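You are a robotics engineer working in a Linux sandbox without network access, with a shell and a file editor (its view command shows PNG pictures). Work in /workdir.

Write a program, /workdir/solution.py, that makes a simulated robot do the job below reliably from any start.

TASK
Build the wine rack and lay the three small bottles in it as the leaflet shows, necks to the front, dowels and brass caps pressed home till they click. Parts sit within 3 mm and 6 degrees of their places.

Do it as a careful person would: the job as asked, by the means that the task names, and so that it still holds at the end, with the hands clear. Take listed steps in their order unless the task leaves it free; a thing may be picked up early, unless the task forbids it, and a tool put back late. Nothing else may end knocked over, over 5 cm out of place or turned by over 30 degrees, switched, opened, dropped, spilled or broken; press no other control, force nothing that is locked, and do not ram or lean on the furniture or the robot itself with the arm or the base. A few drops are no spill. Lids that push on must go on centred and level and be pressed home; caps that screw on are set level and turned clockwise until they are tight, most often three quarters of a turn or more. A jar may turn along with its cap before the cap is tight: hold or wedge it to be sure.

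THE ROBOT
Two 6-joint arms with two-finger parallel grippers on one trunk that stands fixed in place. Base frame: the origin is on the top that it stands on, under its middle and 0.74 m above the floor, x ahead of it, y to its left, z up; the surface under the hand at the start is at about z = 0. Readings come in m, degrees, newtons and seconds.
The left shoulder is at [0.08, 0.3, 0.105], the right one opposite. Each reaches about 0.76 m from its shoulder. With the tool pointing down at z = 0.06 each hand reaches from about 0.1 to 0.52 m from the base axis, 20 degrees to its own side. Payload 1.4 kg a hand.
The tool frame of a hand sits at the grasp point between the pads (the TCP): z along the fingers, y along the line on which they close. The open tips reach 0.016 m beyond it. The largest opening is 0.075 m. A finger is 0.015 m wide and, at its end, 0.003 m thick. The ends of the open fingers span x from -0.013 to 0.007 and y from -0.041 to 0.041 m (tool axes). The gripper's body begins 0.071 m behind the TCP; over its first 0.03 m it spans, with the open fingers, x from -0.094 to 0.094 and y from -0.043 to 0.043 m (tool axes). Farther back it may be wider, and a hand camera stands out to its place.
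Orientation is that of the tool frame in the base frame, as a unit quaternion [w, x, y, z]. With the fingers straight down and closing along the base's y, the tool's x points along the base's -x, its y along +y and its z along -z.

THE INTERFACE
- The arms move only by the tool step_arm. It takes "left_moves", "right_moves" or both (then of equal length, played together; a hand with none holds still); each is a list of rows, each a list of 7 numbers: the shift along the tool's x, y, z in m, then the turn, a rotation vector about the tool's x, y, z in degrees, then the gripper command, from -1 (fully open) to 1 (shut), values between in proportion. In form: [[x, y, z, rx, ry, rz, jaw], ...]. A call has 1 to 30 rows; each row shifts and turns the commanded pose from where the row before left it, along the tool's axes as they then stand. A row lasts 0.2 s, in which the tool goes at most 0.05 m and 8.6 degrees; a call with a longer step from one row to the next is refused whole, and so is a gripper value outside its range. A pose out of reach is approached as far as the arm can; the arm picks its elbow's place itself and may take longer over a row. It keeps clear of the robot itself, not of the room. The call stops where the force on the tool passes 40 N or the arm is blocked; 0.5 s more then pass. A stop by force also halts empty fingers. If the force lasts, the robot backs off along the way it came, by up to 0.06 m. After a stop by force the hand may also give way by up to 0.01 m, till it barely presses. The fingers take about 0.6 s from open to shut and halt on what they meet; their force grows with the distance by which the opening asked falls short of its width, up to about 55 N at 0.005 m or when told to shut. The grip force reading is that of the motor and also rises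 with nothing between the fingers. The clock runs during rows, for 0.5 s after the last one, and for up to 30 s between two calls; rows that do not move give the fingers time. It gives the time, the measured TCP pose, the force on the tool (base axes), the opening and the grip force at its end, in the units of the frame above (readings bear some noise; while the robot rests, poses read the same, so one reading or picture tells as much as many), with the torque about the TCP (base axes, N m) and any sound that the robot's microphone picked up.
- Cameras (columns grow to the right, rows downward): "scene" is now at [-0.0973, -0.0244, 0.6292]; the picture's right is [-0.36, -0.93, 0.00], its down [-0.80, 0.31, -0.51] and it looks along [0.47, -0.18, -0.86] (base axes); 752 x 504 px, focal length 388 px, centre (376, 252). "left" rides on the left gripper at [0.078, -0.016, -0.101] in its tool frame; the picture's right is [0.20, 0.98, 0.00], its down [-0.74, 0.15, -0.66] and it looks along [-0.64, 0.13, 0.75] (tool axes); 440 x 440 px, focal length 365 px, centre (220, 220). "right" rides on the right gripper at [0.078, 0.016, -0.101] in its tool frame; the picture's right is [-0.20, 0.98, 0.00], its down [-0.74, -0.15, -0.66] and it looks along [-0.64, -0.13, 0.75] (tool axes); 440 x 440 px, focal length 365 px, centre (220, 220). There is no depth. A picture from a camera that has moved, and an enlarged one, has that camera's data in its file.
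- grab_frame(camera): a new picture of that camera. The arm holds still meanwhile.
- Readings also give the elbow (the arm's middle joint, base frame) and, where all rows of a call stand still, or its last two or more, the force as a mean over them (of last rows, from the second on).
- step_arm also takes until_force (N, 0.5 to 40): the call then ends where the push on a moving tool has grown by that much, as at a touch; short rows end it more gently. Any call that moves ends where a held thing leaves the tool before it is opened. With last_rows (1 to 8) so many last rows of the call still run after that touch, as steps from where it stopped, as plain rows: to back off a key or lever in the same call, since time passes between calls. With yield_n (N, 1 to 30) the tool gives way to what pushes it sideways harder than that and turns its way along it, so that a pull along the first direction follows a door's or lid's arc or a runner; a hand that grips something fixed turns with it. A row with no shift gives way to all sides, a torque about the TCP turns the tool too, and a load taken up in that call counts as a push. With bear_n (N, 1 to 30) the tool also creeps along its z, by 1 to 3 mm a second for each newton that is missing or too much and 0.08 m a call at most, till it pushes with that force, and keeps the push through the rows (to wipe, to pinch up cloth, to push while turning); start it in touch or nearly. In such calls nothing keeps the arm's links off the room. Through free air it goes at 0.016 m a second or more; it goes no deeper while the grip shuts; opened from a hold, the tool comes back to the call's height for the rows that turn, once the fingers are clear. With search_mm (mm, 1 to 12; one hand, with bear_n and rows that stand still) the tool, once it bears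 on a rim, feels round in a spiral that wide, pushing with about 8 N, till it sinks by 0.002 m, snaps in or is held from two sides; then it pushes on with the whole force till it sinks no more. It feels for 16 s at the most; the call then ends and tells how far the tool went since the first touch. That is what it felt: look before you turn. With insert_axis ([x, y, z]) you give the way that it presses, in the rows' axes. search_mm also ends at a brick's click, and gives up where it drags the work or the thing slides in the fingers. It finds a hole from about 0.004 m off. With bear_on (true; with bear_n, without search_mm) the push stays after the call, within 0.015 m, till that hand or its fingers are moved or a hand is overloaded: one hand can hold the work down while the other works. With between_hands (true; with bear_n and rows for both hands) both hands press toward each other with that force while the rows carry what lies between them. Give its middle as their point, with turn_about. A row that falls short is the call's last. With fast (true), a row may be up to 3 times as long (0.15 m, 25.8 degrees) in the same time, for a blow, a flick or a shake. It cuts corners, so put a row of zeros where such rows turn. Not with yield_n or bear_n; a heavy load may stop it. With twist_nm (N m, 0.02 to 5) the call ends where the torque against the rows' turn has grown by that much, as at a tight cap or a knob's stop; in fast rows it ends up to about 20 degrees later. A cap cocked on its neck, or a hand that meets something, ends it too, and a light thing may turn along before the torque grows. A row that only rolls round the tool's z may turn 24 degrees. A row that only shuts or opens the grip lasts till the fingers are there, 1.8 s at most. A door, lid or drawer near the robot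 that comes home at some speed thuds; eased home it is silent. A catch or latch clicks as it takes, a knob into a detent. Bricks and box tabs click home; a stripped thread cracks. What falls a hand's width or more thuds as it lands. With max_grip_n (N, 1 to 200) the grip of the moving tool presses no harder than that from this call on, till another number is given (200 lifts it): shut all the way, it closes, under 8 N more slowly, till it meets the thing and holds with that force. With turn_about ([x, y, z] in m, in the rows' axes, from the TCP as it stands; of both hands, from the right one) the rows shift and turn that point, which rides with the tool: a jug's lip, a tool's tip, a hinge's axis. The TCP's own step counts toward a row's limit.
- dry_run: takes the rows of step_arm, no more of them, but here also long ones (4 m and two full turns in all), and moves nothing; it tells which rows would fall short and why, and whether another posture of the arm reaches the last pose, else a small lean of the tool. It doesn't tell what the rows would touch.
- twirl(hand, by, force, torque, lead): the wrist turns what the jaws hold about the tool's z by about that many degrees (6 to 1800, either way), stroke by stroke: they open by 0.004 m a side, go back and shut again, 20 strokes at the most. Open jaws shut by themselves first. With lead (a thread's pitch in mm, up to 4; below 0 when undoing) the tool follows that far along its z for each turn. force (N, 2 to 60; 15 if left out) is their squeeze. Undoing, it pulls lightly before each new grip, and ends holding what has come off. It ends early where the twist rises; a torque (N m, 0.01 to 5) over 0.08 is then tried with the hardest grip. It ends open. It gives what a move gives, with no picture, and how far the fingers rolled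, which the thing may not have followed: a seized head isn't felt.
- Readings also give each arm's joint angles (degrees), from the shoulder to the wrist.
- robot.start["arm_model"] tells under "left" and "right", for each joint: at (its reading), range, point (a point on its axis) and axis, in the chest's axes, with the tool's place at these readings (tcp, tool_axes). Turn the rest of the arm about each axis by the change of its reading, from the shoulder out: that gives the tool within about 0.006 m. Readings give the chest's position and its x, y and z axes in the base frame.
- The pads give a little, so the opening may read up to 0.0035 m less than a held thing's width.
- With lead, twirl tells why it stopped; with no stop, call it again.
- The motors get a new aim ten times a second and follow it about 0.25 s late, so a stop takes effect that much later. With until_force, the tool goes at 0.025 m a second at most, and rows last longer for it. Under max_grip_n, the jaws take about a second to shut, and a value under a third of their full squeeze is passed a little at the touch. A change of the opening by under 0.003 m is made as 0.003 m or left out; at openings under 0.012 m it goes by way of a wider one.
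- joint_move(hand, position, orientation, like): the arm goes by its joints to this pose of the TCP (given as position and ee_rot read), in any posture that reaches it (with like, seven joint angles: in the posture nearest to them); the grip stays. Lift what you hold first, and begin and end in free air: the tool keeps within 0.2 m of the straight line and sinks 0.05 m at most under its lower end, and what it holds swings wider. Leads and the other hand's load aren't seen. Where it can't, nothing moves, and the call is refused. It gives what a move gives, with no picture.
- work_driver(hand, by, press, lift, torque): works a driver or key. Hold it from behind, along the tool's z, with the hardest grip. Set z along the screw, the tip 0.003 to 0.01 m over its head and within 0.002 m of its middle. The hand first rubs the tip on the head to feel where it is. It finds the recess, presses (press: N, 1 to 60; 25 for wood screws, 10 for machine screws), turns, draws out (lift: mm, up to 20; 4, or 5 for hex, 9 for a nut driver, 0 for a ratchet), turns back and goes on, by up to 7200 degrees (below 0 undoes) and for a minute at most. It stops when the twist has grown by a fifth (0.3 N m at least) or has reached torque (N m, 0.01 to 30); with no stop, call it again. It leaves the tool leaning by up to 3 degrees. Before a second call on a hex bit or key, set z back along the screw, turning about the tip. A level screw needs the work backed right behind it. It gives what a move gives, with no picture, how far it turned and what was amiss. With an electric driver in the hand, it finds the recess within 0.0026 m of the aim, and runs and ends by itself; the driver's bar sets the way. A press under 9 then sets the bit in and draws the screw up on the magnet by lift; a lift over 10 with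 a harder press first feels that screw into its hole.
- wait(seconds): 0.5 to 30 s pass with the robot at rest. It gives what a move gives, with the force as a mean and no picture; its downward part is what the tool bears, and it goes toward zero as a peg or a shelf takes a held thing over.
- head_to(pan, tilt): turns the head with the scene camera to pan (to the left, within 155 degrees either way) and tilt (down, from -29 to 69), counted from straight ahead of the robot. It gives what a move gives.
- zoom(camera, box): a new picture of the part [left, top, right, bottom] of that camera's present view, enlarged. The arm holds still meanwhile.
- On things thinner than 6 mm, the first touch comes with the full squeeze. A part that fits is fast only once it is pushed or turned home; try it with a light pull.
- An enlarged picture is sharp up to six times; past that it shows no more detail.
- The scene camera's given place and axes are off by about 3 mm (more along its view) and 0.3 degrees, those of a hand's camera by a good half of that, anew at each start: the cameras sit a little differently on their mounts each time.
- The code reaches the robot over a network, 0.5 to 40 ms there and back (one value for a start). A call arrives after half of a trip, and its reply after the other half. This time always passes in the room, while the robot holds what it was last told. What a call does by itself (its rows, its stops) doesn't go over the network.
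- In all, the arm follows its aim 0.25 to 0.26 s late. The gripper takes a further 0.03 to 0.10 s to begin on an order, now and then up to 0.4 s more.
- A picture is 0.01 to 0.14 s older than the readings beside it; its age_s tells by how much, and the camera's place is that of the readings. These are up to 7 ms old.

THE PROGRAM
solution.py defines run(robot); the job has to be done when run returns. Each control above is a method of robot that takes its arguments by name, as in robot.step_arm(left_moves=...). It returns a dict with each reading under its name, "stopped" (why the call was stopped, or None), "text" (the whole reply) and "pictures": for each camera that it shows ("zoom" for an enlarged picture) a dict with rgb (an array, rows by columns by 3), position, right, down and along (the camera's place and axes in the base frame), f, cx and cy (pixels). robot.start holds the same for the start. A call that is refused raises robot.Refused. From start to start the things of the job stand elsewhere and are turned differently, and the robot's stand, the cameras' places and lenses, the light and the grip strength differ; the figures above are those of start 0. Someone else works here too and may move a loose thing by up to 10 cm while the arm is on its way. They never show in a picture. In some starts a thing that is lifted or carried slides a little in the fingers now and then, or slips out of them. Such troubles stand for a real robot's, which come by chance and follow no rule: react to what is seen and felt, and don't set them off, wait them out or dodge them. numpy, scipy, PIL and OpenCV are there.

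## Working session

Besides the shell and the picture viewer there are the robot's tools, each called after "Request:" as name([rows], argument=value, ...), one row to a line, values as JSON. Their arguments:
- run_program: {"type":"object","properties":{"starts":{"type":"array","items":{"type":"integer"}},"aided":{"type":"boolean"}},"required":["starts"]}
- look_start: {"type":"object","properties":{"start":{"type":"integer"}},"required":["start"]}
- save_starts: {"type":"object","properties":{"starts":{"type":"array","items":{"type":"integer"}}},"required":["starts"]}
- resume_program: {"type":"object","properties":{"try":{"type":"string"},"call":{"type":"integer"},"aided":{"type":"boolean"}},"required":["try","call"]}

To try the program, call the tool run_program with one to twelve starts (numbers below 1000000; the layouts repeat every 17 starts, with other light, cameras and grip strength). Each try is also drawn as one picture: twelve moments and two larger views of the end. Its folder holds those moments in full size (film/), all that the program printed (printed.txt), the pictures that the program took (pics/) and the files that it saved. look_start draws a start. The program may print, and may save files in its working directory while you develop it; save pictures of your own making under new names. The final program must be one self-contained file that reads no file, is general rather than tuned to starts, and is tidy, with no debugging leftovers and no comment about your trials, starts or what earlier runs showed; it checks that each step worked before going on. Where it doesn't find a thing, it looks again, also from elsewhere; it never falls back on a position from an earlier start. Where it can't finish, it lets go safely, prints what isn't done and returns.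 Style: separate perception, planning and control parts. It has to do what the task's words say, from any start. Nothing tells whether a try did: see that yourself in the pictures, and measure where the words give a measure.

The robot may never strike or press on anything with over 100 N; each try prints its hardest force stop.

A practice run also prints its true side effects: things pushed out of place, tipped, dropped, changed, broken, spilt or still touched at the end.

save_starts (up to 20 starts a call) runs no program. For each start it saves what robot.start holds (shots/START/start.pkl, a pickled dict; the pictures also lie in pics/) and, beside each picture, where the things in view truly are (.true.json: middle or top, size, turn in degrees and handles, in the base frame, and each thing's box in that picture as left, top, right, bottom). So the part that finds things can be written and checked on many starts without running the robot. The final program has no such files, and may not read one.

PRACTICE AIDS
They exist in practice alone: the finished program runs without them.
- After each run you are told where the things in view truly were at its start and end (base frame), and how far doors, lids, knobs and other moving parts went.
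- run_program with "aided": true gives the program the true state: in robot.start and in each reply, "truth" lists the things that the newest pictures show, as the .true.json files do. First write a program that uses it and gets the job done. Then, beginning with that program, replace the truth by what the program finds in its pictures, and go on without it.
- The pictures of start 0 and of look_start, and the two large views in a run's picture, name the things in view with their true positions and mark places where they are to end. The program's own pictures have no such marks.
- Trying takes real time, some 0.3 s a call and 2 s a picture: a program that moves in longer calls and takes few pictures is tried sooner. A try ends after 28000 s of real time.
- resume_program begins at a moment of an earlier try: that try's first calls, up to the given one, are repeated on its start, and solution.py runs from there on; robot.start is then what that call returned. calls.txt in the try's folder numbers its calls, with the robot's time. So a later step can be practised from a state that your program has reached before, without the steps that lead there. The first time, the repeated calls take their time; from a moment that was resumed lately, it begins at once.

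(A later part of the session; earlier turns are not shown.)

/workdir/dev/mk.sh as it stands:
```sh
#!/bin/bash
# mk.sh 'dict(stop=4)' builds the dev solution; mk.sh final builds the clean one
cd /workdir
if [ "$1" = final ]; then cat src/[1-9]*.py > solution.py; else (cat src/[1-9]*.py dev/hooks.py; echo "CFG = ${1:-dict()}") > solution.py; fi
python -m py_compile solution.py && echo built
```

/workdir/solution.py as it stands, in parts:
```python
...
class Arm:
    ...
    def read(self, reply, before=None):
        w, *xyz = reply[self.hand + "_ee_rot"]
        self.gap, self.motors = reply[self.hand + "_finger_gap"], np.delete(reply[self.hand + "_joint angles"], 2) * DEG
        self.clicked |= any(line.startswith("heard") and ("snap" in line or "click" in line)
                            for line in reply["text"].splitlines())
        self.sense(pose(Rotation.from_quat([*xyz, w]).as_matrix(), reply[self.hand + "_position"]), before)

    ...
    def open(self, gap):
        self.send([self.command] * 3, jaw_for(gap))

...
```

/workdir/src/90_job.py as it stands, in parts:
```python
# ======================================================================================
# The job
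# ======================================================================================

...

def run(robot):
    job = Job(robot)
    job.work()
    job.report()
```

```bash
cd /workdir; sed -n 1,75p src/30_pictures.py; cat src/70_arm.py
```

```text
# ======================================================================================
# Perception: edges in pictures
# ======================================================================================

class View:
    """A picture with its camera; T takes camera coordinates (right, down, along) to the base frame as reported."""

    def __init__(self, rgb, f, c, T):
        self.rgb, self.f, self.c, self.T = rgb, f, c, T
        self.size, self.cache = np.array(rgb.shape[1::-1]), {}

    @classmethod
    def of(cls, picture):
        u, _, vt = np.linalg.svd(np.c_[picture["right"], picture["down"], picture["along"]])
        centre = np.array([picture["cx"], picture["cy"]], float) - 0.5
        return cls(np.asarray(picture["rgb"]), float(picture["f"]), centre, pose(u @ vt, picture["position"]))

    @cached_property
    def tone(self):
        return np.log(self.rgb.astype(np.float32) + 14)

    def crop(self, uv, margin):
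        """The part of the picture round these pixels."""
        low = np.clip(uv.min(0) - margin, 0, self.size - 16).astype(int)
        high = np.clip(uv.max(0) + margin, low + 16, self.size).astype(int)
        return View(self.rgb[low[1]:high[1], low[0]:high[0]], self.f, self.c - low, self.T)

    def scaled(self, f):
        k = f / self.f
        rgb = cv2.resize(self.rgb, None, fx=k, fy=k, interpolation=cv2.INTER_AREA if k < 1 else cv2.INTER_CUBIC)
        return View(rgb, f, (self.c + 0.5) * k - 0.5, self.T)

    def paste(self, tile):
        """Lays in a sharper picture of a part, evened out to this one's exposure."""
        k = self.f / tile.f
        warp, size = np.c_[k * np.eye(2), self.c - k * tile.c], tuple(self.size)
        under = cv2.warpAffine(self.rgb, warp, tuple(tile.size), flags=cv2.WARP_INVERSE_MAP,
                               borderMode=cv2.BORDER_REPLICATE)
        under, over = (cv2.blur(rgb.astype(np.float32) + 14, (121, 121)) for rgb in (under, tile.rgb))
        even = np.clip((tile.rgb + np.float32(14)) * under / over - 14, 0, 255).astype(np.uint8)
        cv2.warpAffine(even, warp, size, self.rgb, cv2.INTER_LINEAR, cv2.BORDER_TRANSPARENT)

    def pixels(self, P):
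        """Pixels of points given in camera coordinates."""
        return self.c + self.f * P[..., :2] / np.maximum(P[..., 2:], 1e-3)

    def inside(self, uv):
        return ((uv >= 3) & (uv <= self.size - 4)).all(-1)

    def slopes(self, blur):
        """The colour gradients, scaled so that a step of height 1 gives 1."""
        if blur not in self.cache:
            smooth = cv2.GaussianBlur(self.tone, (0, 0), blur)
            gain = np.sqrt(2 * np.pi * (blur ** 2 + 0.6)) / 8
            self.cache[blur] = [cv2.Sobel(smooth, cv2.CV_32F, a, 1 - a, scale=gain) for a in (1, 0)]
        return self.cache[blur]

    def edge_maps(self, blur):
        """How clearly an edge passes each pixel, for eight directions of its normal."""
        gx, gy = self.slopes(blur)
        mx, my = gx.mean(-1), gy.mean(-1)
        cx, cy = gx - mx[..., None], gy - my[..., None]
        xx, xy, yy = mx * mx + 3 * (cx * cx).sum(-1), mx * my + 3 * (cx * cy).sum(-1), my * my + 3 * (cy * cy).sum(-1)
        maps = []
        for a in np.arange(8) * np.pi / 8:
            c, s = float(np.cos(a)), float(np.sin(a))
            across = np.maximum(xx * c * c + 2 * xy * c * s + yy * s * s, 0)
            step = np.maximum(np.sqrt(across) - np.sqrt(np.maximum(xx + yy - across, 0)), 0) ** 2
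            maps.append(step / (step + 0.1 ** 2))
        return np.array(maps, np.float32)


def direction_bins(normal):
    return np.round(np.arctan2(normal[..., 1], normal[..., 0]) * 8 / np.pi).astype(int) % 8

# ======================================================================================
# Control: one arm, with its joints' friction and play made up for
# ======================================================================================

class Missed(Exception):
    """A step did not go as it should have."""


def eased(count):
    """Shares of a way for count rows, gentle at both ends."""
    speed = np.minimum(np.minimum(np.arange(count) + 0.6, np.arange(count)[::-1] + 0.4), 2.6)
    return np.cumsum(speed) / speed.sum()


def jaw_for(gap):
    return float(np.clip(1 - 2 * gap / FULL_GAP, -1, 1))


class Arm:
    """Moves one arm through link angles; the command leads each joint by what its friction and play take."""
    STIFFNESS = np.array([80, 80, 80, 10, 10, 10])
    PLAY = np.array([0.2, 0.04, 0.04, 0.06, 0.1, 0.1]) * DEG
    STRAIN = np.array([1, 1, 1, 1.5, 1.5, 1.5]) * DEG
    SLACK = np.array([0.08, 0.08, 0.08, 0.12, 0.12, 0.15]) * DEG

    def __init__(self, robot, hand, linkage):
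        self.robot, self.hand, self.linkage = robot, hand, linkage
        self.jaw, self.squeeze, self.clicked = -1.0, 200, False
        self.load, self.width, self.weight = None, 0.0, 0.0
        self.bias, self.way = np.zeros(6), np.zeros(6)
        self.stiction = np.array([0.47, 0.55, 0.55, 0.5, 0.62, 0.7]) * DEG
        self.read(robot.start)
        self.command, self.anchored = self.motors.copy(), False

    @property
    def angles(self):
        return self.linkage.angles

    @property
    def tool(self):
        return self.linkage.pose

    @property
    def parked(self):
        return np.abs(self.angles - PARKED[self.hand]).max() < 5 * DEG

    def read(self, reply, before=None):
        w, *xyz = reply[self.hand + "_ee_rot"]
        self.gap, self.motors = reply[self.hand + "_finger_gap"], np.delete(reply[self.hand + "_joint angles"], 2) * DEG
        self.clicked |= any(line.startswith("heard") and ("snap" in line or "click" in line)
                            for line in reply["text"].splitlines())
        self.sense(pose(Rotation.from_quat([*xyz, w]).as_matrix(), reply[self.hand + "_position"]), before)

    def sense(self, reading, before=None):
        """Takes the joints from a reading of the tool's pose; within their play the links stay where they were."""
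        angles = inverse(self.hand, reading)
        self.reading, self.motors = reading, self.motors if angles is None else angles
        before = next(a for a in (before, self.angles, self.motors) if a is not None)
        self.linkage.update(np.clip(before, self.motors - self.PLAY, self.motors + self.PLAY), self.gap)

    def effects(self, points, angles):
        """How points that ride with the tool (three rows each) and then its turn follow the joints."""
        T, joints, axes = forward(self.hand, angles)
        return np.concatenate([np.cross(axes, p - joints).T for p in apply(T, points)] + [axes.T])

    def give(self, point, wrench, angles):
        """How far the commands must lead the joints for a force at a point of the tool and a torque (room axes)."""
        return self.effects([point], angles).T @ wrench / self.STIFFNESS

    def lags(self, angles):
        """How far the commands lead the motors to carry the load, and how much farther to move them."""
        droop = self.give(np.zeros(3), self.weight * np.eye(6)[2], angles)
        borne = np.abs(weight_torques(self.hand, angles) / self.STIFFNESS - droop)
        return self.bias + droop, self.stiction + 0.12 * borne

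    def strain(self):
        """How far the joints are behind their commands beyond what friction explains, in shares of STRAIN."""
        droop, friction = self.lags(self.angles)
        return ((np.abs(self.command - self.motors - droop) - friction) / self.STRAIN).max()

    def anchor(self):
        """Sets the robot's own commanded pose, which the rows build on, to the one kept here."""
        T = forward(self.hand, self.command)[0]
        *xyz, w = Rotation.from_matrix(T[:3, :3]).as_quat()
        try:
            self.read(self.robot.joint_move(hand=self.hand, position=T[:3, 3].tolist(), orientation=[w, *xyz],
                                            like=np.insert(self.command / DEG, 2, 0).tolist()))
            self.anchored = True
        except self.robot.Refused:
            self.anchored = False

    def send(self, commands, jaws=None, before=None):
        """Plays joint commands as rows."""
        if not self.anchored:
            self.anchor()
        rows, last = [], self.command
        for command, jaw in zip(commands, np.broadcast_to(self.jaw if jaws is None else jaws, len(commands))):
            command = np.clip(command, JOINT_LOW - DEG, JOINT_HIGH + DEG)
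            for count in range(1, 200):
                poses = [forward(self.hand, last + (command - last) * k / count)[0] for k in range(count + 1)]
                steps = np.array([untwist(inv(A) @ B) for A, B in zip(poses, poses[1:])])
                if norm(steps[:, :3]).max() < 0.049 and norm(steps[:, 3:]).max() < 8.5 * DEG:
                    break
            rows += [([*step[:3], *step[3:] / DEG, float(jaw)], last + (command - last) * (k + 1) / count)
                     for k, step in enumerate(steps)]
            last = command
        for first in range(0, len(rows), 30):
            batch = rows[first:first + 30]
            reply = self.robot.step_arm(**{self.hand + "_moves": [row for row, _ in batch]}, max_grip_n=self.squeeze)
            self.command, self.jaw = batch[-1][1], batch[-1][0][6]
            self.read(reply, before)
            if reply["stopped"] or "out of reach" in reply["text"]:
                self.command, self.anchored = self.motors + self.lags(self.angles)[0], False
                self.way = np.zeros(6)
                self.linkage.barred += [self.reading] * ("would meet" in reply["text"])
                raise Missed(reply["stopped"] or "the arm fell short")

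    def lead(self, path):
        """The commands that take the links along a path of angles; a joint that creeps on keeps its lead."""
        commands, command, links = [], self.command.copy(), self.angles.copy()
        span, (droop, friction) = np.abs(np.array(path) - links).max(0), self.lags(links)
        taut = (span < 4 * DEG) & (self.way * (command - self.motors - droop) > friction - 0.5 * DEG)
        for target in path:
            error, (droop, friction) = target - links, self.lags(target)
            onward = error * self.way > 0
            moving = (np.abs(error) > self.SLACK) | onward
            self.way = np.where(moving, np.sign(error), self.way)
            fresh = target + droop + self.way * (friction + self.PLAY - 0.08 * DEG * (span < 0.8 * DEG))
            command = np.where(onward & taut, command + error, np.where(moving, fresh, command))
            links = np.where(moving, target, links)
            commands.append(command)
        return commands

    def follow(self, path, free=True):
        """Follows a path of link angles; in free air the joints that moved show their lag."""
        start, motors, commands = self.angles, self.motors, self.lead(path)
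        self.send(commands + commands[-1:], before=path[-5] if len(path) > 5 else start)
        if free:
            droop, friction = self.lags(self.angles)
            if np.abs(self.command - self.motors - droop - self.way * friction).max() > 1.2 * DEG:
                self.send(commands[-1:], before=self.angles)
            surplus = self.command - self.motors - droop - self.way * friction
            late = path[-1] - path[len(path) // 2 - 1]
            moved = (np.abs(self.motors - motors) > 0.5 * DEG) & (np.abs(late) > 0.3 * DEG)
            self.bias += 0.2 * moved * np.clip(surplus, -0.6 * DEG, 0.6 * DEG)
            self.stiction += 0.08 * moved * self.way * np.clip(surplus, -0.4 * DEG, 0.4 * DEG)

    def sweep(self, legs):
        """Goes along legs, each a list of link angles, straight in the joints and slowing between the legs."""
        path = [self.angles]
        for leg in filter(None, legs):
            corners = np.array([path[-1], *leg])
            fine = [np.linspace(a, b, 4, endpoint=False) for a, b in zip(corners, corners[1:])]
            fine = np.concatenate([*fine, corners[-1:]])
            way = [forward(self.hand, angles)[0] for angles in fine]
            steps = np.array([untwist(inv(A) @ B) for A, B in zip(way, way[1:])])
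            rows = np.r_[0, np.cumsum(np.maximum(norm(steps[:, :3]) / 0.04, norm(steps[:, 3:]) / (7 * DEG)) + 1e-6)]
            shares = eased(int(rows[-1] + min(rows[-1] + 1, 3)))
            path += list(np.transpose([np.interp(shares * rows[-1], rows, joint) for joint in fine.T]))
        if path[1:]:
            self.follow(path[1:])

    def reach(self, T):
        angles = self.linkage.solve(T)
        if joint_room(angles) < -1.5 * DEG:
            raise Missed("a pose is out of reach")
        return angles

    def straight(self, T, speed):
        """The link angles, row by row, of a straight way to the tool pose T."""
        start = self.tool
        step = untwist(inv(start) @ T)
        length = max(norm(step[:3]), 0.15 * norm(step[3:]), 0.35 * np.abs(self.reach(T) - self.angles)[:3].max())
        rows = length / (0.2 * speed)
        return [self.reach(blend(start, T, k)) for k in eased(int(rows + min(rows + 1, 2)))]

    def glide(self, T, speed=0.06, free=True):
        self.follow(self.straight(T, speed), free)

    def arrive(self, T, within, free=True):
        """Glides to T and makes up for what is then missing, ever less strictly, unless something holds it back."""
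        for attempt in range(6):
            error = untwist(inv(self.tool) @ T)
            if max(norm(error[:3]), 0.05 * norm(error[3:])) < within + 0.3 * MM * attempt:
                break
            if attempt and self.strain() > 1:
                break
            self.glide(T, free=free and not attempt)

    def aim(self, T, points, within, landing=True, tries=5):
        """Trims the joints, the wrist's above all, till the points are right above their places at T.

        For a landing they are to be where the shoulder alone would lower them to these; gives its turn for that.
        """
        for attempt in range(tries + 1):
            error, G = self.reach(T) - self.angles, self.effects(points, self.angles)
            heights = np.zeros(len(G), bool)
            heights[2:-3:3] = True
            down = G[:, 1] / G[heights, 1].mean() if landing else heights
            across = G - np.outer(down, G[heights].mean(0))
            across *= np.r_[np.tile([1, 1, 0.5], len(points)), [0.02] * 3][:, None]
            left = (across @ error).reshape(-1, 3)
            off = norm(left[:-1]).max()
            if off < within and norm(left[-1]) < 0.02 * 2 * DEG or attempt == tries:
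                return (G[heights] @ error).mean() / G[heights, 1].mean(), off
            effort = np.array([0.2, 10, 0.35, 0.02, 0.02, 0.005]) * np.where(error * self.way < 0, 1.5, 1)
            change = np.linalg.lstsq(np.r_[across, np.diag(effort)], np.r_[left.ravel(), np.zeros(6)], rcond=None)[0]
            change[np.abs(change) < self.SLACK] = 0
            if change.any():
                self.follow([self.angles + change])
            if self.strain() > 2:
                self.relax()

    def land(self, drop, depth):
        """Lowers the tool by this turn of the shoulder, then goes straight on by that depth."""
        touch = self.angles + drop * np.eye(6)[1]
        deep = self.reach(shift(z=-depth) @ self.linkage.at(touch))
        extra = np.eye(6)[1] * 0.3 * DEG
        path = [*np.linspace(self.angles, touch + extra, 4)[1:], *np.linspace(touch + extra, deep + extra, 4)]
        self.follow(path, free=False)

    def push(self, T, point, force, rows=4):
        """Heads for T and presses down through a point of the tool, as the joints' springs need it."""
        give, (droop, friction) = self.give(point, -force * np.eye(6)[2], self.angles), self.lags(self.angles)
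        goal = self.reach(T) + droop + give + friction * np.eye(6)[1]
        self.way = np.zeros(6)
        self.send([*np.linspace(self.command, goal, rows + 1)[1:], goal])

    def haul(self, T, point, wrench, speed):
        """Goes straight to T against a drag that takes this force through a point of the tool and this torque."""
        path = self.straight(T, speed)
        commands = [command + self.give(point, wrench, angles) for command, angles in zip(self.lead(path), path)]
        self.way = np.zeros(6)
        self.send([*np.linspace(self.command, commands[0], 4)[1:], *commands[1:], commands[-1]])

    def relax(self):
        """Stops pushing on anything."""
        still, self.way = self.motors + self.lags(self.angles)[0], np.zeros(6)
        self.send([(self.command + still) / 2, still])

    def open(self, gap):
        self.send([self.command] * 3, jaw_for(gap))

    def close(self, force):
        self.squeeze = force
        self.send([self.command] * 3, 1.0)
```

```bash
cd /workdir; cp solution.py dev/final042.py; git mv 2>/dev/null; mv src/75_eyes.py src/57_eyes.py
python - <<'EOF'
p='/workdir/src/90_job.py'; s=open(p).read()
s=s.replace("# The job\n","# The job: the order of the work, and what to do when a step fails\n")
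s=s.replace("def run(robot):\n",'def run(robot):\n    """Does the job, and prints whatever is left undone."""\n')
open(p,'w').write(s)
EOF
dev/mk.sh final; python - <<'EOF'
import ast
def tops(p): return sorted(ast.dump(n) for n in ast.parse(open(p).read()).body)
a,b=tops('/workdir/dev/final042.py'),tops('/workdir/solution.py')
print([x[:60] for x in set(a)^set(b)])
EOF
grep -nE "^# (Geo|Mod|Per|Pla|Con|The job)" solution.py; awk 'length>120' solution.py | wc -l; python -c "import solution" && echo imports; cp -r src src_bak19
```

```text
built
["FunctionDef(name='run', args=arguments(args=[arg(arg='robot'", "FunctionDef(name='run', args=arguments(args=[arg(arg='robot'"]
19:# Geometry: poses are 4 x 4 matrices, twists are three shifts and a rotation vector
289:# Models: the kit, the leaflet's plan and the robot's build
474:# Perception: edges in pictures
644:# Perception: one Kalman filter over the cameras' mounts, the arms' errors and the parts' places
896:# Perception: searching a picture for the kit's parts
1049:# Perception: what is known of the bench
1408:# Perception: taking the pictures
1462:# Planning: free room, grasps, routes by way of resting places, and ways through the air
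1925:# Control: one arm, with its joints' friction and play made up for
2173:# Control: picking, carrying, fitting and dragging, each checked by look or feel
2536:# The job: the order of the work, and what to do when a step fails
0
imports
```

Request:
run_program(starts=[660,661,662,663,664,665,666,667,668,669,670,671])

```text
start 660: the program ran to its end; ended at 1078 s after 810 calls; force stops 0; side effects: none; picture: runs/043_start660/film.png
truly, at the start (base frame, m): limestone plinth middle [0.212, -0.144, 0.008], turned 7.0 degrees; rack post middle [0.263, 0.218, 0.051], turned -90.0 degrees; rack post middle [0.261, 0.18, 0.051], turned -98.0 degrees; rack post middle [0.263, 0.094, 0.051], turned -90.0 degrees; rack post middle [0.193, -0.051, 0.019], turned -173.0 degrees; two bottle back rail middle [0.313, 0.125, 0.019], turned -90.0 degrees; two bottle neck rail middle [0.361, 0.125, 0.025], turned -90.0 degrees; one bottle back rail middle [0.409, 0.125, 0.019], turned -90.0 degrees; one bottle neck rail middle [0.457, 0.125, 0.025], turned -90.0 degrees; small merlot bottle middle [0.375, -0.425, 0.043], turned -90.0 degrees; small chardonnay bottle middle [0.375, -0.345, 0.043], turned -90.0 degrees; beech dowel middle [0.212, 0.218, 0.035], turned -90.0 degrees; brass post cap middle [0.223, -0.332, 0.02], turned -90.0 degrees; beech dowel middle [0.18, 0.14, 0.006], turned 176.0 degrees; beech dowel middle [0.212, 0.094, 0.035], turned -90.0 degrees; beech dowel middle [0.212, 0.032, 0.035], turned -90.0 degrees
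truly, at the end (base frame, m): limestone plinth middle [0.294, -0.15, 0.008], turned 90.0 degrees; rack post middle [0.234, -0.245, 0.078], turned -166.0 degrees; rack post middle [0.355, -0.245, 0.078], turned -173.0 degrees; rack post middle [0.235, -0.055, 0.078], turned -90.0 degrees; rack post middle [0.353, -0.055, 0.078], turned 38.0 degrees; two bottle back rail middle [0.354, -0.149, 0.026], turned -90.0 degrees; two bottle neck rail middle [0.235, -0.149, 0.032], turned -90.0 degrees; one bottle back rail middle [0.354, -0.15, 0.096], turned -90.0 degrees; one bottle neck rail middle [0.235, -0.15, 0.102], turned -90.0 degrees; small merlot bottle middle [0.293, -0.15, 0.12], turned -90.0 degrees; small rose bottle middle [0.296, -0.112, 0.05], turned -90.0 degrees; small chardonnay bottle middle [0.294, -0.186, 0.05], turned -90.0 degrees; brass post cap middle [0.353, -0.055, 0.117], turned -18.0 degrees; brass post cap middle [0.235, -0.055, 0.117], turned 15.0 degrees; brass post cap middle [0.355, -0.245, 0.117], turned -29.0 degrees; brass post cap middle [0.234, -0.245, 0.117], turned -73.0 degrees
Trouble: stopped in row 6 (left hand): the held thing left the tool; the commanded pose is now the measured one.
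Trouble: stopped in row 7 (right hand): the held thing left the tool; the commanded pose is now the measured one.
Trouble: the cap is not where it was.
The rack is built and the three bottles lie in it.

start 661: the program ran to its end; ended at 886 s after 644 calls; force stops 0; side effects: none; picture: runs/043_start661/film.png
truly, at the start (base frame, m): limestone plinth middle [0.365, -0.157, 0.008], turned 102.0 degrees; rack post middle [0.268, 0.199, 0.051], turned 33.0 degrees; rack post middle [0.263, 0.156, 0.051], turned -90.0 degrees; rack post middle [0.175, 0.084, 0.042], turned -72.0 degrees; rack post middle [0.245, 0.045, 0.051], turned -53.0 degrees; two bottle back rail middle [0.313, 0.125, 0.019], turned -90.0 degrees; two bottle neck rail middle [0.361, 0.125, 0.025], turned -90.0 degrees; one bottle back rail middle [0.409, 0.125, 0.019], turned -90.0 degrees; one bottle neck rail middle [0.457, 0.125, 0.025], turned -90.0 degrees; small merlot bottle middle [0.375, -0.425, 0.043], turned -90.0 degrees; small chardonnay bottle middle [0.375, -0.345, 0.043], turned -90.0 degrees; beech dowel middle [0.212, 0.218, 0.035], turned -90.0 degrees; brass post cap middle [0.223, -0.332, 0.02], turned -90.0 degrees; beech dowel middle [0.212, 0.156, 0.035], turned -90.0 degrees; beech dowel middle [0.212, 0.094, 0.035], turned -90.0 degrees; beech dowel middle [0.239, -0.027, 0.006], turned 126.0 degrees
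truly, at the end (base frame, m): limestone plinth middle [0.291, -0.149, 0.008], turned 91.0 degrees; rack post middle [0.233, -0.245, 0.078], turned -42.0 degrees; rack post middle [0.228, -0.055, 0.078], turned -105.0 degrees; rack post middle [0.353, -0.243, 0.078], turned -176.0 degrees; rack post middle [0.35, -0.053, 0.078], turned -83.0 degrees; two bottle back rail middle [0.351, -0.147, 0.026], turned -89.0 degrees; two bottle neck rail middle [0.231, -0.151, 0.032], turned -89.0 degrees; one bottle back rail middle [0.351, -0.148, 0.096], turned -89.0 degrees; one bottle neck rail middle [0.23, -0.15, 0.102], turned -88.0 degrees; small merlot bottle middle [0.289, -0.149, 0.12], turned -89.0 degrees; small rose bottle middle [0.291, -0.112, 0.05], turned -89.0 degrees; small chardonnay bottle middle [0.292, -0.186, 0.05], turned -89.0 degrees; brass post cap middle [0.35, -0.053, 0.117], turned 0.0 degrees; brass post cap middle [0.353, -0.243, 0.117], turned -14.0 degrees; brass post cap middle [0.228, -0.055, 0.117], turned 15.0 degrees; brass post cap middle [0.233, -0.245, 0.117], turned 152.0 degrees
The rack is built and the three bottles lie in it.

start 662: the program ran to its end; ended at 943 s after 678 calls; force stops 0; side effects: none; picture: runs/043_start662/film.png
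truly, at the start (base frame, m): limestone plinth middle [0.218, -0.129, 0.008], turned 171.0 degrees; rack post middle [0.263, 0.189, 0.051], turned 73.0 degrees; rack post middle [0.177, 0.14, 0.042], turned 111.0 degrees; rack post middle [0.176, 0.093, 0.042], turned 36.0 degrees; rack post middle [0.263, 0.032, 0.051], turned -90.0 degrees; two bottle back rail middle [0.313, 0.125, 0.019], turned -90.0 degrees; two bottle neck rail middle [0.361, 0.125, 0.025], turned -90.0 degrees; one bottle back rail middle [0.409, 0.125, 0.019], turned -90.0 degrees; one bottle neck rail middle [0.457, 0.125, 0.025], turned -90.0 degrees; small merlot bottle middle [0.375, -0.425, 0.043], turned -90.0 degrees; small chardonnay bottle middle [0.375, -0.345, 0.043], turned -90.0 degrees; beech dowel middle [0.212, 0.218, 0.035], turned -90.0 degrees; brass post cap middle [0.223, -0.332, 0.02], turned -90.0 degrees; beech dowel middle [0.212, 0.156, 0.035], turned -90.0 degrees; beech dowel middle [0.212, 0.094, 0.035], turned -90.0 degrees; beech dowel middle [0.224, 0.007, 0.015], turned 63.0 degrees
truly, at the end (base frame, m): limestone plinth middle [0.295, -0.149, 0.008], turned -91.0 degrees; rack post middle [0.234, -0.244, 0.078], turned -3.0 degrees; rack post middle [0.355, -0.245, 0.078], turned 20.0 degrees; rack post middle [0.236, -0.053, 0.078], turned 21.0 degrees; rack post middle [0.354, -0.055, 0.078], turned -105.0 degrees; two bottle back rail middle [0.355, -0.15, 0.026], turned -90.0 degrees; two bottle neck rail middle [0.235, -0.149, 0.032], turned -91.0 degrees; one bottle back rail middle [0.355, -0.15, 0.096], turned -90.0 degrees; one bottle neck rail middle [0.235, -0.149, 0.102], turned -91.0 degrees; small merlot bottle middle [0.295, -0.149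, 0.12], turned -91.0 degrees; small rose bottle middle [0.296, -0.112, 0.05], turned -91.0 degrees; small chardonnay bottle middle [0.296, -0.186, 0.05], turned -91.0 degrees; brass post cap middle [0.354, -0.055, 0.117], turned 0.0 degrees; brass post cap middle [0.236, -0.053, 0.117], turned 15.0 degrees; brass post cap middle [0.355, -0.245, 0.117], turned 164.0 degrees; brass post cap middle [0.234, -0.244, 0.117], turned 127.0 degrees
The rack is built and the three bottles lie in it.

start 663: the program ran to its end; ended at 928 s after 677 calls; force stops 0; side effects: none; picture: runs/043_start663/film.png
truly, at the start (base frame, m): limestone plinth middle [0.203, -0.131, 0.008], turned -17.0 degrees; rack post middle [0.263, 0.218, 0.051], turned -90.0 degrees; rack post middle [0.263, 0.156, 0.051], turned -90.0 degrees; rack post middle [0.263, 0.094, 0.051], turned -90.0 degrees; rack post middle [0.371, -0.019, 0.042], turned 98.0 degrees; two bottle back rail middle [0.313, 0.125, 0.019], turned -90.0 degrees; two bottle neck rail middle [0.361, 0.125, 0.025], turned -90.0 degrees; one bottle back rail middle [0.409, 0.125, 0.019], turned -90.0 degrees; one bottle neck rail middle [0.457, 0.125, 0.025], turned -90.0 degrees; small merlot bottle middle [0.375, -0.425, 0.043], turned -90.0 degrees; small chardonnay bottle middle [0.375, -0.345, 0.043], turned -90.0 degrees; beech dowel middle [0.212, 0.218, 0.035], turned -90.0 degrees; brass post cap middle [0.206, -0.335, 0.02], turned -15.0 degrees; beech dowel middle [0.212, 0.156, 0.035], turned -90.0 degrees; beech dowel middle [0.212, 0.094, 0.035], turned -90.0 degrees; beech dowel middle [0.212, 0.032, 0.035], turned -90.0 degrees
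truly, at the end (base frame, m): limestone plinth middle [0.295, -0.149, 0.008], turned 87.0 degrees; rack post middle [0.23, -0.24, 0.078], turned -180.0 degrees; rack post middle [0.351, -0.246, 0.078], turned -151.0 degrees; rack post middle [0.359, -0.057, 0.078], turned -105.0 degrees; rack post middle [0.241, -0.051, 0.078], turned 142.0 degrees; two bottle back rail middle [0.355, -0.152, 0.026], turned -93.0 degrees; two bottle neck rail middle [0.235, -0.145, 0.032], turned -93.0 degrees; one bottle back rail middle [0.355, -0.152, 0.096], turned -92.0 degrees; one bottle neck rail middle [0.236, -0.146, 0.102], turned -93.0 degrees; small merlot bottle middle [0.294, -0.149, 0.12], turned -93.0 degrees; small rose bottle middle [0.298, -0.112, 0.05], turned -93.0 degrees; small chardonnay bottle middle [0.294, -0.185, 0.05], turned -93.0 degrees; brass post cap middle [0.359, -0.057, 0.117], turned 74.0 degrees; brass post cap middle [0.241, -0.051, 0.117], turned 30.0 degrees; brass post cap middle [0.351, -0.246, 0.117], turned -30.0 degrees; brass post cap middle [0.23, -0.24, 0.117], turned -60.0 degrees
The rack is built and the three bottles lie in it.

start 664: the program ran to its end; ended at 942 s after 687 calls; force stops 0; side effects: none; picture: runs/043_start664/film.png
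truly, at the start (base frame, m): limestone plinth middle [0.355, -0.158, 0.008], turned -170.0 degrees; rack post middle [0.263, 0.218, 0.051], turned -90.0 degrees; rack post middle [0.248, 0.165, 0.051], turned 100.0 degrees; rack post middle [0.252, 0.113, 0.051], turned 44.0 degrees; rack post middle [0.188, -0.043, 0.042], turned 64.0 degrees; two bottle back rail middle [0.313, 0.125, 0.019], turned -90.0 degrees; two bottle neck rail middle [0.366, 0.114, 0.025], turned -91.0 degrees; one bottle back rail middle [0.409, 0.125, 0.019], turned -90.0 degrees; one bottle neck rail middle [0.474, 0.233, 0.025], turned 97.0 degrees; small merlot bottle middle [0.375, -0.425, 0.043], turned -90.0 degrees; small chardonnay bottle middle [0.375, -0.345, 0.043], turned -90.0 degrees; beech dowel middle [0.212, 0.218, 0.035], turned -90.0 degrees; brass post cap middle [0.223, -0.332, 0.02], turned -90.0 degrees; beech dowel middle [0.212, 0.156, 0.035], turned -90.0 degrees; beech dowel middle [0.212, 0.094, 0.035], turned -90.0 degrees; beech dowel middle [0.194, 0.011, 0.015], turned 22.0 degrees
truly, at the end (base frame, m): limestone plinth middle [0.296, -0.15, 0.008], turned -91.0 degrees; rack post middle [0.234, -0.244, 0.078], turned 179.0 degrees; rack post middle [0.355, -0.246, 0.078], turned 26.0 degrees; rack post middle [0.238, -0.054, 0.078], turned 43.0 degrees; rack post middle [0.356, -0.056, 0.078], turned 49.0 degrees; two bottle back rail middle [0.356, -0.151, 0.026], turned -91.0 degrees; two bottle neck rail middle [0.236, -0.15, 0.032], turned -91.0 degrees; one bottle back rail middle [0.355, -0.151, 0.096], turned -90.0 degrees; one bottle neck rail middle [0.236, -0.149, 0.102], turned 89.0 degrees; small merlot bottle middle [0.296, -0.15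, 0.12], turned -91.0 degrees; small rose bottle middle [0.297, -0.113, 0.05], turned -91.0 degrees; small chardonnay bottle middle [0.295, -0.187, 0.05], turned -91.0 degrees; brass post cap middle [0.356, -0.056, 0.117], turned 0.0 degrees; brass post cap middle [0.238, -0.054, 0.117], turned 30.0 degrees; brass post cap middle [0.355, -0.246, 0.117], turned -30.0 degrees; brass post cap middle [0.234, -0.244, 0.117], turned 45.0 degrees
The rack is built and the three bottles lie in it.

start 665: the program ran to its end; ended at 1169 s after 633 calls; force stops 0; side effects: none; picture: runs/043_start665/film.png
truly, at the start (base frame, m): limestone plinth middle [0.31, -0.161, 0.008], turned 158.0 degrees; rack post middle [0.263, 0.218, 0.051], turned -90.0 degrees; rack post middle [0.263, 0.156, 0.051], turned -90.0 degrees; rack post middle [0.263, 0.094, 0.051], turned -90.0 degrees; rack post middle [0.265, -0.047, 0.025], turned -10.0 degrees; two bottle back rail middle [0.313, 0.125, 0.019], turned -90.0 degrees; two bottle neck rail middle [0.361, 0.125, 0.025], turned -90.0 degrees; one bottle back rail middle [0.409, 0.125, 0.019], turned -90.0 degrees; one bottle neck rail middle [0.457, 0.125, 0.025], turned -90.0 degrees; small merlot bottle middle [0.375, -0.425, 0.043], turned -90.0 degrees; small chardonnay bottle middle [0.375, -0.345, 0.043], turned -90.0 degrees; beech dowel middle [0.212, 0.218, 0.035], turned -90.0 degrees; brass post cap middle [0.223, -0.332, 0.02], turned -90.0 degrees; beech dowel middle [0.212, 0.156, 0.035], turned -90.0 degrees; beech dowel middle [0.212, 0.094, 0.035], turned -90.0 degrees; beech dowel middle [0.193, -0.035, 0.006], turned 67.0 degrees
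truly, at the end (base frame, m): limestone plinth middle [0.295, -0.149, 0.008], turned -91.0 degrees; rack post middle [0.263, 0.218, 0.051], turned -90.0 degrees; rack post middle [0.263, 0.156, 0.051], turned -90.0 degrees; rack post middle [0.263, 0.094, 0.051], turned -90.0 degrees; rack post middle [0.163, 0.004, 0.042], turned -161.0 degrees; two bottle back rail middle [0.355, -0.15, 0.026], turned -90.0 degrees; two bottle neck rail middle [0.363, 0.021, 0.051], turned -89.0 degrees; one bottle back rail middle [0.409, 0.125, 0.019], turned -90.0 degrees; one bottle neck rail middle [0.457, 0.125, 0.025], turned -90.0 degrees; small merlot bottle middle [0.375, -0.425, 0.043], turned -90.0 degrees; small rose bottle middle [0.375, -0.505, 0.043], turned -90.0 degrees; small chardonnay bottle middle [0.375, -0.345, 0.043], turned -90.0 degrees; beech dowel middle [0.233, -0.243, 0.028], turned -39.0 degrees; brass post cap middle [0.223, -0.332, 0.02], turned -90.0 degrees; beech dowel middle [0.355, -0.055, 0.028], turned -39.0 degrees; brass post cap middle [0.223, -0.394, 0.02], turned -90.0 degrees
Trouble: stopped in row 7 (left hand): the held thing left the tool; the commanded pose is now the measured one.
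Trouble: the low neck rail is nowhere to be seen.
Trouble: the low neck rail is nowhere to be seen.
Trouble: the low neck rail is nowhere to be seen.
Trouble: the low neck rail is nowhere to be seen.
Trouble: the low neck rail is nowhere to be seen.
Trouble: the low neck rail is not where it was.
Trouble: the low neck rail is nowhere to be seen.
Trouble: the low neck rail is nowhere to be seen.
Trouble: the low neck rail is nowhere to be seen.
Not done: a low neck rail is not in its place.
Not done: a rose is not in its place.
Not done: a chardonnay is not in its place.
Not done: a post is not in its place.
Not done: a post is not in its place.
Not done: a post is not in its place.
Not done: a post is not in its place.
Not done: a top back rail is not in its place.
Not done: a top neck rail is not in its place.
Not done: a cap is not in its place.
Not done: a cap is not in its place.
Not done: a cap is not in its place.
Not done: a cap is not in its place.
Not done: a merlot is not in its place.

start 666: the program ran to its end; ended at 884 s after 643 calls; force stops 0; side effects: none; picture: runs/043_start666/film.png
truly, at the start (base frame, m): limestone plinth middle [0.311, -0.185, 0.008], turned -177.0 degrees; rack post middle [0.263, 0.218, 0.051], turned -90.0 degrees; rack post middle [0.262, 0.175, 0.051], turned -124.0 degrees; rack post middle [0.263, 0.094, 0.051], turned -90.0 degrees; rack post middle [0.399, -0.053, 0.042], turned -104.0 degrees; two bottle back rail middle [0.318, 0.218, 0.019], turned 93.0 degrees; two bottle neck rail middle [0.361, 0.125, 0.025], turned -90.0 degrees; one bottle back rail middle [0.409, 0.125, 0.019], turned -90.0 degrees; one bottle neck rail middle [0.463, 0.139, 0.025], turned -96.0 degrees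; small merlot bottle middle [0.368, -0.432, 0.043], turned -93.0 degrees; small chardonnay bottle middle [0.373, -0.352, 0.043], turned -93.0 degrees; beech dowel middle [0.212, 0.218, 0.035], turned -90.0 degrees; brass post cap middle [0.222, -0.33, 0.02], turned -93.0 degrees; beech dowel middle [0.212, 0.156, 0.035], turned -90.0 degrees; beech dowel middle [0.212, 0.094, 0.035], turned -90.0 degrees; beech dowel middle [0.212, 0.032, 0.035], turned -90.0 degrees
truly, at the end (base frame, m): limestone plinth middle [0.29, -0.152, 0.008], turned -92.0 degrees; rack post middle [0.229, -0.245, 0.078], turned 180.0 degrees; rack post middle [0.349, -0.249, 0.078], turned 176.0 degrees; rack post middle [0.352, -0.059, 0.078], turned -106.0 degrees; rack post middle [0.234, -0.055, 0.078], turned -44.0 degrees; two bottle back rail middle [0.35, -0.154, 0.026], turned 89.0 degrees; two bottle neck rail middle [0.23, -0.151, 0.032], turned -92.0 degrees; one bottle back rail middle [0.35, -0.154, 0.096], turned -91.0 degrees; one bottle neck rail middle [0.231, -0.15, 0.102], turned -91.0 degrees; small merlot bottle middle [0.29, -0.152, 0.12], turned -92.0 degrees; small rose bottle middle [0.29, -0.115, 0.05], turned -92.0 degrees; small chardonnay bottle middle [0.288, -0.189, 0.05], turned -92.0 degrees; brass post cap middle [0.352, -0.059, 0.117], turned -3.0 degrees; brass post cap middle [0.234, -0.055, 0.117], turned 12.0 degrees; brass post cap middle [0.349, -0.249, 0.117], turned -33.0 degrees; brass post cap middle [0.229, -0.245, 0.117], turned -79.0 degrees
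The rack is built and the three bottles lie in it.

start 667: the program ran to its end; ended at 818 s after 595 calls; force stops 0; side effects: none; picture: runs/043_start667/film.png
truly, at the start (base frame, m): limestone plinth middle [0.296, -0.207, 0.008], turned -86.0 degrees; rack post middle [0.257, 0.147, 0.051], turned -87.0 degrees; rack post middle [0.255, 0.089, 0.051], turned 19.0 degrees; rack post middle [0.176, 0.173, 0.042], turned 20.0 degrees; rack post middle [0.241, -0.09, 0.026], turned 70.0 degrees; two bottle back rail middle [0.313, 0.075, 0.019], turned -90.0 degrees; two bottle neck rail middle [0.361, 0.075, 0.025], turned -90.0 degrees; one bottle back rail middle [0.409, 0.075, 0.019], turned -90.0 degrees; one bottle neck rail middle [0.457, 0.075, 0.025], turned -90.0 degrees; small merlot bottle middle [0.375, -0.471, 0.043], turned -89.0 degrees; small rose bottle middle [0.376, -0.551, 0.043], turned -89.0 degrees; small chardonnay bottle middle [0.373, -0.391, 0.043], turned -89.0 degrees; beech dowel middle [0.212, 0.168, 0.035], turned -90.0 degrees; beech dowel middle [0.212, 0.106, 0.035], turned -90.0 degrees; beech dowel middle [0.212, 0.044, 0.035], turned -90.0 degrees; brass post cap middle [0.223, -0.505, 0.02], turned -89.0 degrees
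truly, at the end (base frame, m): limestone plinth middle [0.296, -0.207, 0.008], turned -86.0 degrees; rack post middle [0.23, -0.117, 0.078], turned -118.0 degrees; rack post middle [0.363, -0.297, 0.078], turned -57.0 degrees; rack post middle [0.244, -0.305, 0.078], turned -86.0 degrees; rack post middle [0.349, -0.108, 0.078], turned -86.0 degrees; two bottle back rail middle [0.356, -0.203, 0.026], turned -86.0 degrees; two bottle neck rail middle [0.237, -0.212, 0.032], turned -85.0 degrees; one bottle back rail middle [0.356, -0.202, 0.096], turned -86.0 degrees; one bottle neck rail middle [0.237, -0.211, 0.102], turned -86.0 degrees; small merlot bottle middle [0.296, -0.207, 0.12], turned -86.0 degrees; small rose bottle middle [0.295, -0.17, 0.05], turned -86.0 degrees; small chardonnay bottle middle [0.3, -0.244, 0.05], turned -86.0 degrees; brass post cap middle [0.349, -0.108, 0.117], turned 165.0 degrees; brass post cap middle [0.363, -0.297, 0.117], turned -29.0 degrees; brass post cap middle [0.23, -0.117, 0.117], turned 31.0 degrees; brass post cap middle [0.244, -0.305, 0.117], turned -74.0 degrees
The rack is built and the three bottles lie in it.

start 668: the program ran to its end; ended at 1193 s after 806 calls; force stops 0; side effects: none; picture: runs/043_start668/film.png
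truly, at the start (base frame, m): limestone plinth middle [0.246, -0.099, 0.008], turned -89.0 degrees; rack post middle [0.125, 0.199, 0.042], turned 65.0 degrees; rack post middle [0.187, 0.275, 0.051], turned 9.0 degrees; rack post middle [0.213, 0.144, 0.051], turned -90.0 degrees; rack post middle [0.39, -0.002, 0.042], turned -124.0 degrees; two bottle back rail middle [0.263, 0.175, 0.019], turned -90.0 degrees; two bottle neck rail middle [0.311, 0.175, 0.025], turned -90.0 degrees; one bottle back rail middle [0.359, 0.175, 0.019], turned -90.0 degrees; one bottle neck rail middle [0.446, 0.259, 0.022], turned 77.0 degrees; small merlot bottle middle [0.32, -0.375, 0.043], turned -91.0 degrees; small rose bottle middle [0.319, -0.455, 0.043], turned -91.0 degrees; small chardonnay bottle middle [0.321, -0.295, 0.043], turned -91.0 degrees; beech dowel middle [0.13, 0.234, 0.006], turned 179.0 degrees; brass post cap middle [0.169, -0.28, 0.02], turned -91.0 degrees; beech dowel middle [0.162, 0.206, 0.035], turned -90.0 degrees; beech dowel middle [0.162, 0.144, 0.035], turned -90.0 degrees
truly, at the end (base frame, m): limestone plinth middle [0.246, -0.099, 0.008], turned -89.0 degrees; rack post middle [0.307, -0.192, 0.078], turned 20.0 degrees; rack post middle [0.187, -0.195, 0.078], turned -80.0 degrees; rack post middle [0.184, -0.005, 0.078], turned -90.0 degrees; rack post middle [0.304, -0.003, 0.078], turned -125.0 degrees; two bottle back rail middle [0.306, -0.097, 0.026], turned -89.0 degrees; two bottle neck rail middle [0.186, -0.099, 0.032], turned -89.0 degrees; one bottle back rail middle [0.305, -0.098, 0.096], turned -89.0 degrees; one bottle neck rail middle [0.185, -0.1, 0.102], turned -89.0 degrees; small merlot bottle middle [0.245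, -0.099, 0.12], turned -89.0 degrees; small rose bottle middle [0.245, -0.061, 0.05], turned -89.0 degrees; small chardonnay bottle middle [0.246, -0.135, 0.05], turned -89.0 degrees; brass post cap middle [0.304, -0.003, 0.117], turned -17.0 degrees; brass post cap middle [0.184, -0.005, 0.117], turned 104.0 degrees; brass post cap middle [0.307, -0.192, 0.117], turned 29.0 degrees; brass post cap middle [0.187, -0.195, 0.117], turned 75.0 degrees
Trouble: stopped in row 5 (left hand): the held thing left the tool; the commanded pose is now the measured one.
The rack is built and the three bottles lie in it.

start 669: the program ran to its end; ended at 910 s after 649 calls; force stops 0; side effects: none; picture: runs/043_start669/film.png
truly, at the start (base frame, m): limestone plinth middle [0.199, -0.111, 0.008], turned 10.0 degrees; rack post middle [0.263, 0.218, 0.051], turned -90.0 degrees; rack post middle [0.257, 0.163, 0.051], turned -67.0 degrees; rack post middle [0.263, 0.094, 0.051], turned -90.0 degrees; rack post middle [0.263, 0.032, 0.051], turned -90.0 degrees; two bottle back rail middle [0.313, 0.125, 0.019], turned -90.0 degrees; two bottle neck rail middle [0.361, 0.125, 0.025], turned -90.0 degrees; one bottle back rail middle [0.409, 0.125, 0.019], turned -90.0 degrees; one bottle neck rail middle [0.457, 0.125, 0.025], turned -90.0 degrees; small merlot bottle middle [0.375, -0.425, 0.043], turned -90.0 degrees; small rose bottle middle [0.375, -0.505, 0.043], turned -90.0 degrees; small chardonnay bottle middle [0.375, -0.345, 0.043], turned -90.0 degrees; beech dowel middle [0.212, 0.218, 0.035], turned -90.0 degrees; brass post cap middle [0.223, -0.332, 0.02], turned -90.0 degrees; beech dowel middle [0.212, 0.156, 0.035],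 turned -90.0 degrees; beech dowel middle [0.212, 0.094, 0.035], turned -90.0 degrees
truly, at the end (base frame, m): limestone plinth middle [0.294, -0.15, 0.008], turned 89.0 degrees; rack post middle [0.233, -0.244, 0.078], turned 180.0 degrees; rack post middle [0.353, -0.246, 0.078], turned -141.0 degrees; rack post middle [0.235, -0.055, 0.078], turned -90.0 degrees; rack post middle [0.355, -0.056, 0.078], turned -106.0 degrees; two bottle back rail middle [0.355, -0.15, 0.026], turned -91.0 degrees; two bottle neck rail middle [0.234, -0.15, 0.032], turned -91.0 degrees; one bottle back rail middle [0.354, -0.151, 0.096], turned -90.0 degrees; one bottle neck rail middle [0.234, -0.149, 0.102], turned -91.0 degrees; small merlot bottle middle [0.296, -0.15, 0.12], turned -91.0 degrees; small rose bottle middle [0.295, -0.113, 0.05], turned -90.0 degrees; small chardonnay bottle middle [0.294, -0.187, 0.05], turned -90.0 degrees; brass post cap middle [0.355, -0.056, 0.117], turned 0.0 degrees; brass post cap middle [0.235, -0.055, 0.117], turned 29.0 degrees; brass post cap middle [0.353, -0.246, 0.117], turned 41.0 degrees; brass post cap middle [0.233, -0.244, 0.117], turned 46.0 degrees
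The rack is built and the three bottles lie in it.

start 670: the program ran to its end; ended at 1020 s after 730 calls; force stops 0; side effects: none; picture: runs/043_start670/film.png
truly, at the start (base frame, m): limestone plinth middle [0.307, -0.161, 0.008], turned -91.0 degrees; rack post middle [0.263, 0.218, 0.051], turned -90.0 degrees; rack post middle [0.263, 0.156, 0.051], turned -90.0 degrees; rack post middle [0.175, 0.163, 0.042], turned 69.0 degrees; rack post middle [0.257, -0.04, 0.027], turned -179.0 degrees; two bottle back rail middle [0.313, 0.125, 0.019], turned -90.0 degrees; two bottle neck rail middle [0.361, 0.125, 0.025], turned -90.0 degrees; one bottle back rail middle [0.409, 0.125, 0.019], turned -90.0 degrees; one bottle neck rail middle [0.465, 0.188, 0.025], turned 87.0 degrees; small merlot bottle middle [0.375, -0.425, 0.043], turned -90.0 degrees; small chardonnay bottle middle [0.375, -0.345, 0.043], turned -90.0 degrees; beech dowel middle [0.212, 0.218, 0.035], turned -90.0 degrees; brass post cap middle [0.223, -0.332, 0.02], turned -90.0 degrees; beech dowel middle [0.212, 0.156, 0.035], turned -90.0 degrees; beech dowel middle [0.158, 0.099, 0.006], turned 2.0 degrees; beech dowel middle [0.212, 0.032, 0.035], turned -90.0 degrees
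truly, at the end (base frame, m): limestone plinth middle [0.307, -0.16, 0.008], turned -91.0 degrees; rack post middle [0.245, -0.254, 0.078], turned 179.0 degrees; rack post middle [0.365, -0.257, 0.078], turned -180.0 degrees; rack post middle [0.25, -0.064, 0.078], turned 38.0 degrees; rack post middle [0.369, -0.067, 0.078], turned 27.0 degrees; two bottle back rail middle [0.367, -0.162, 0.026], turned -91.0 degrees; two bottle neck rail middle [0.247, -0.159, 0.032], turned -91.0 degrees; one bottle back rail middle [0.368, -0.162, 0.096], turned -91.0 degrees; one bottle neck rail middle [0.247, -0.159, 0.102], turned 89.0 degrees; small merlot bottle middle [0.307, -0.16, 0.12], turned -92.0 degrees; small rose bottle middle [0.308, -0.123, 0.05], turned -92.0 degrees; small chardonnay bottle middle [0.306, -0.197, 0.05], turned -92.0 degrees; brass post cap middle [0.369, -0.067, 0.117], turned -14.0 degrees; brass post cap middle [0.365, -0.257, 0.117], turned -30.0 degrees; brass post cap middle [0.25, -0.064, 0.117], turned 0.0 degrees; brass post cap middle [0.245, -0.254, 0.117], turned -133.0 degrees
The rack is built and the three bottles lie in it.

start 671: the program ran to its end; ended at 1025 s after 738 calls; force stops 0; side effects: none; picture: runs/043_start671/film.png
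truly, at the start (base frame, m): limestone plinth middle [0.228, -0.125, 0.008], turned -174.0 degrees; rack post middle [0.264, 0.217, 0.051], turned -92.0 degrees; rack post middle [0.262, 0.155, 0.051], turned -92.0 degrees; rack post middle [0.248, 0.084, 0.051], turned -89.0 degrees; rack post middle [0.25, 0.004, 0.051], turned 80.0 degrees; two bottle back rail middle [0.31, 0.122, 0.019], turned -92.0 degrees; two bottle neck rail middle [0.358, 0.12, 0.025], turned -92.0 degrees; one bottle back rail middle [0.406, 0.118, 0.019], turned -92.0 degrees; one bottle neck rail middle [0.454, 0.116, 0.025], turned -92.0 degrees; small merlot bottle middle [0.367, -0.413, 0.043], turned -86.0 degrees; small chardonnay bottle middle [0.362, -0.334, 0.043], turned -86.0 degrees; beech dowel middle [0.213, 0.219, 0.035], turned -92.0 degrees; brass post cap middle [0.21, -0.33, 0.02], turned -86.0 degrees; beech dowel middle [0.211, 0.157, 0.035], turned -92.0 degrees; beech dowel middle [0.208, 0.095, 0.035], turned -92.0 degrees; beech dowel middle [0.235, 0.04, 0.015], turned -46.0 degrees
truly, at the end (base frame, m): limestone plinth middle [0.291, -0.148, 0.008], turned -90.0 degrees; rack post middle [0.232, -0.243, 0.078], turned 177.0 degrees; rack post middle [0.351, -0.242, 0.078], turned -152.0 degrees; rack post middle [0.349, -0.053, 0.078], turned -105.0 degrees; rack post middle [0.23, -0.053, 0.078], turned 110.0 degrees; two bottle back rail middle [0.35, -0.147, 0.026], turned -90.0 degrees; two bottle neck rail middle [0.231, -0.149, 0.032], turned -90.0 degrees; one bottle back rail middle [0.35, -0.148, 0.096], turned -89.0 degrees; one bottle neck rail middle [0.231, -0.148, 0.102], turned -89.0 degrees; small merlot bottle middle [0.291, -0.148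, 0.12], turned -90.0 degrees; small rose bottle middle [0.289, -0.111, 0.05], turned -89.0 degrees; small chardonnay bottle middle [0.291, -0.185, 0.05], turned -89.0 degrees; brass post cap middle [0.349, -0.053, 0.117], turned 4.0 degrees; brass post cap middle [0.23, -0.053, 0.117], turned 33.0 degrees; brass post cap middle [0.351, -0.242, 0.117], turned 50.0 degrees; brass post cap middle [0.232, -0.243, 0.117], turned -41.0 degrees
Trouble: the low neck rail is not where it was.
Not done: a rose is not square.
```

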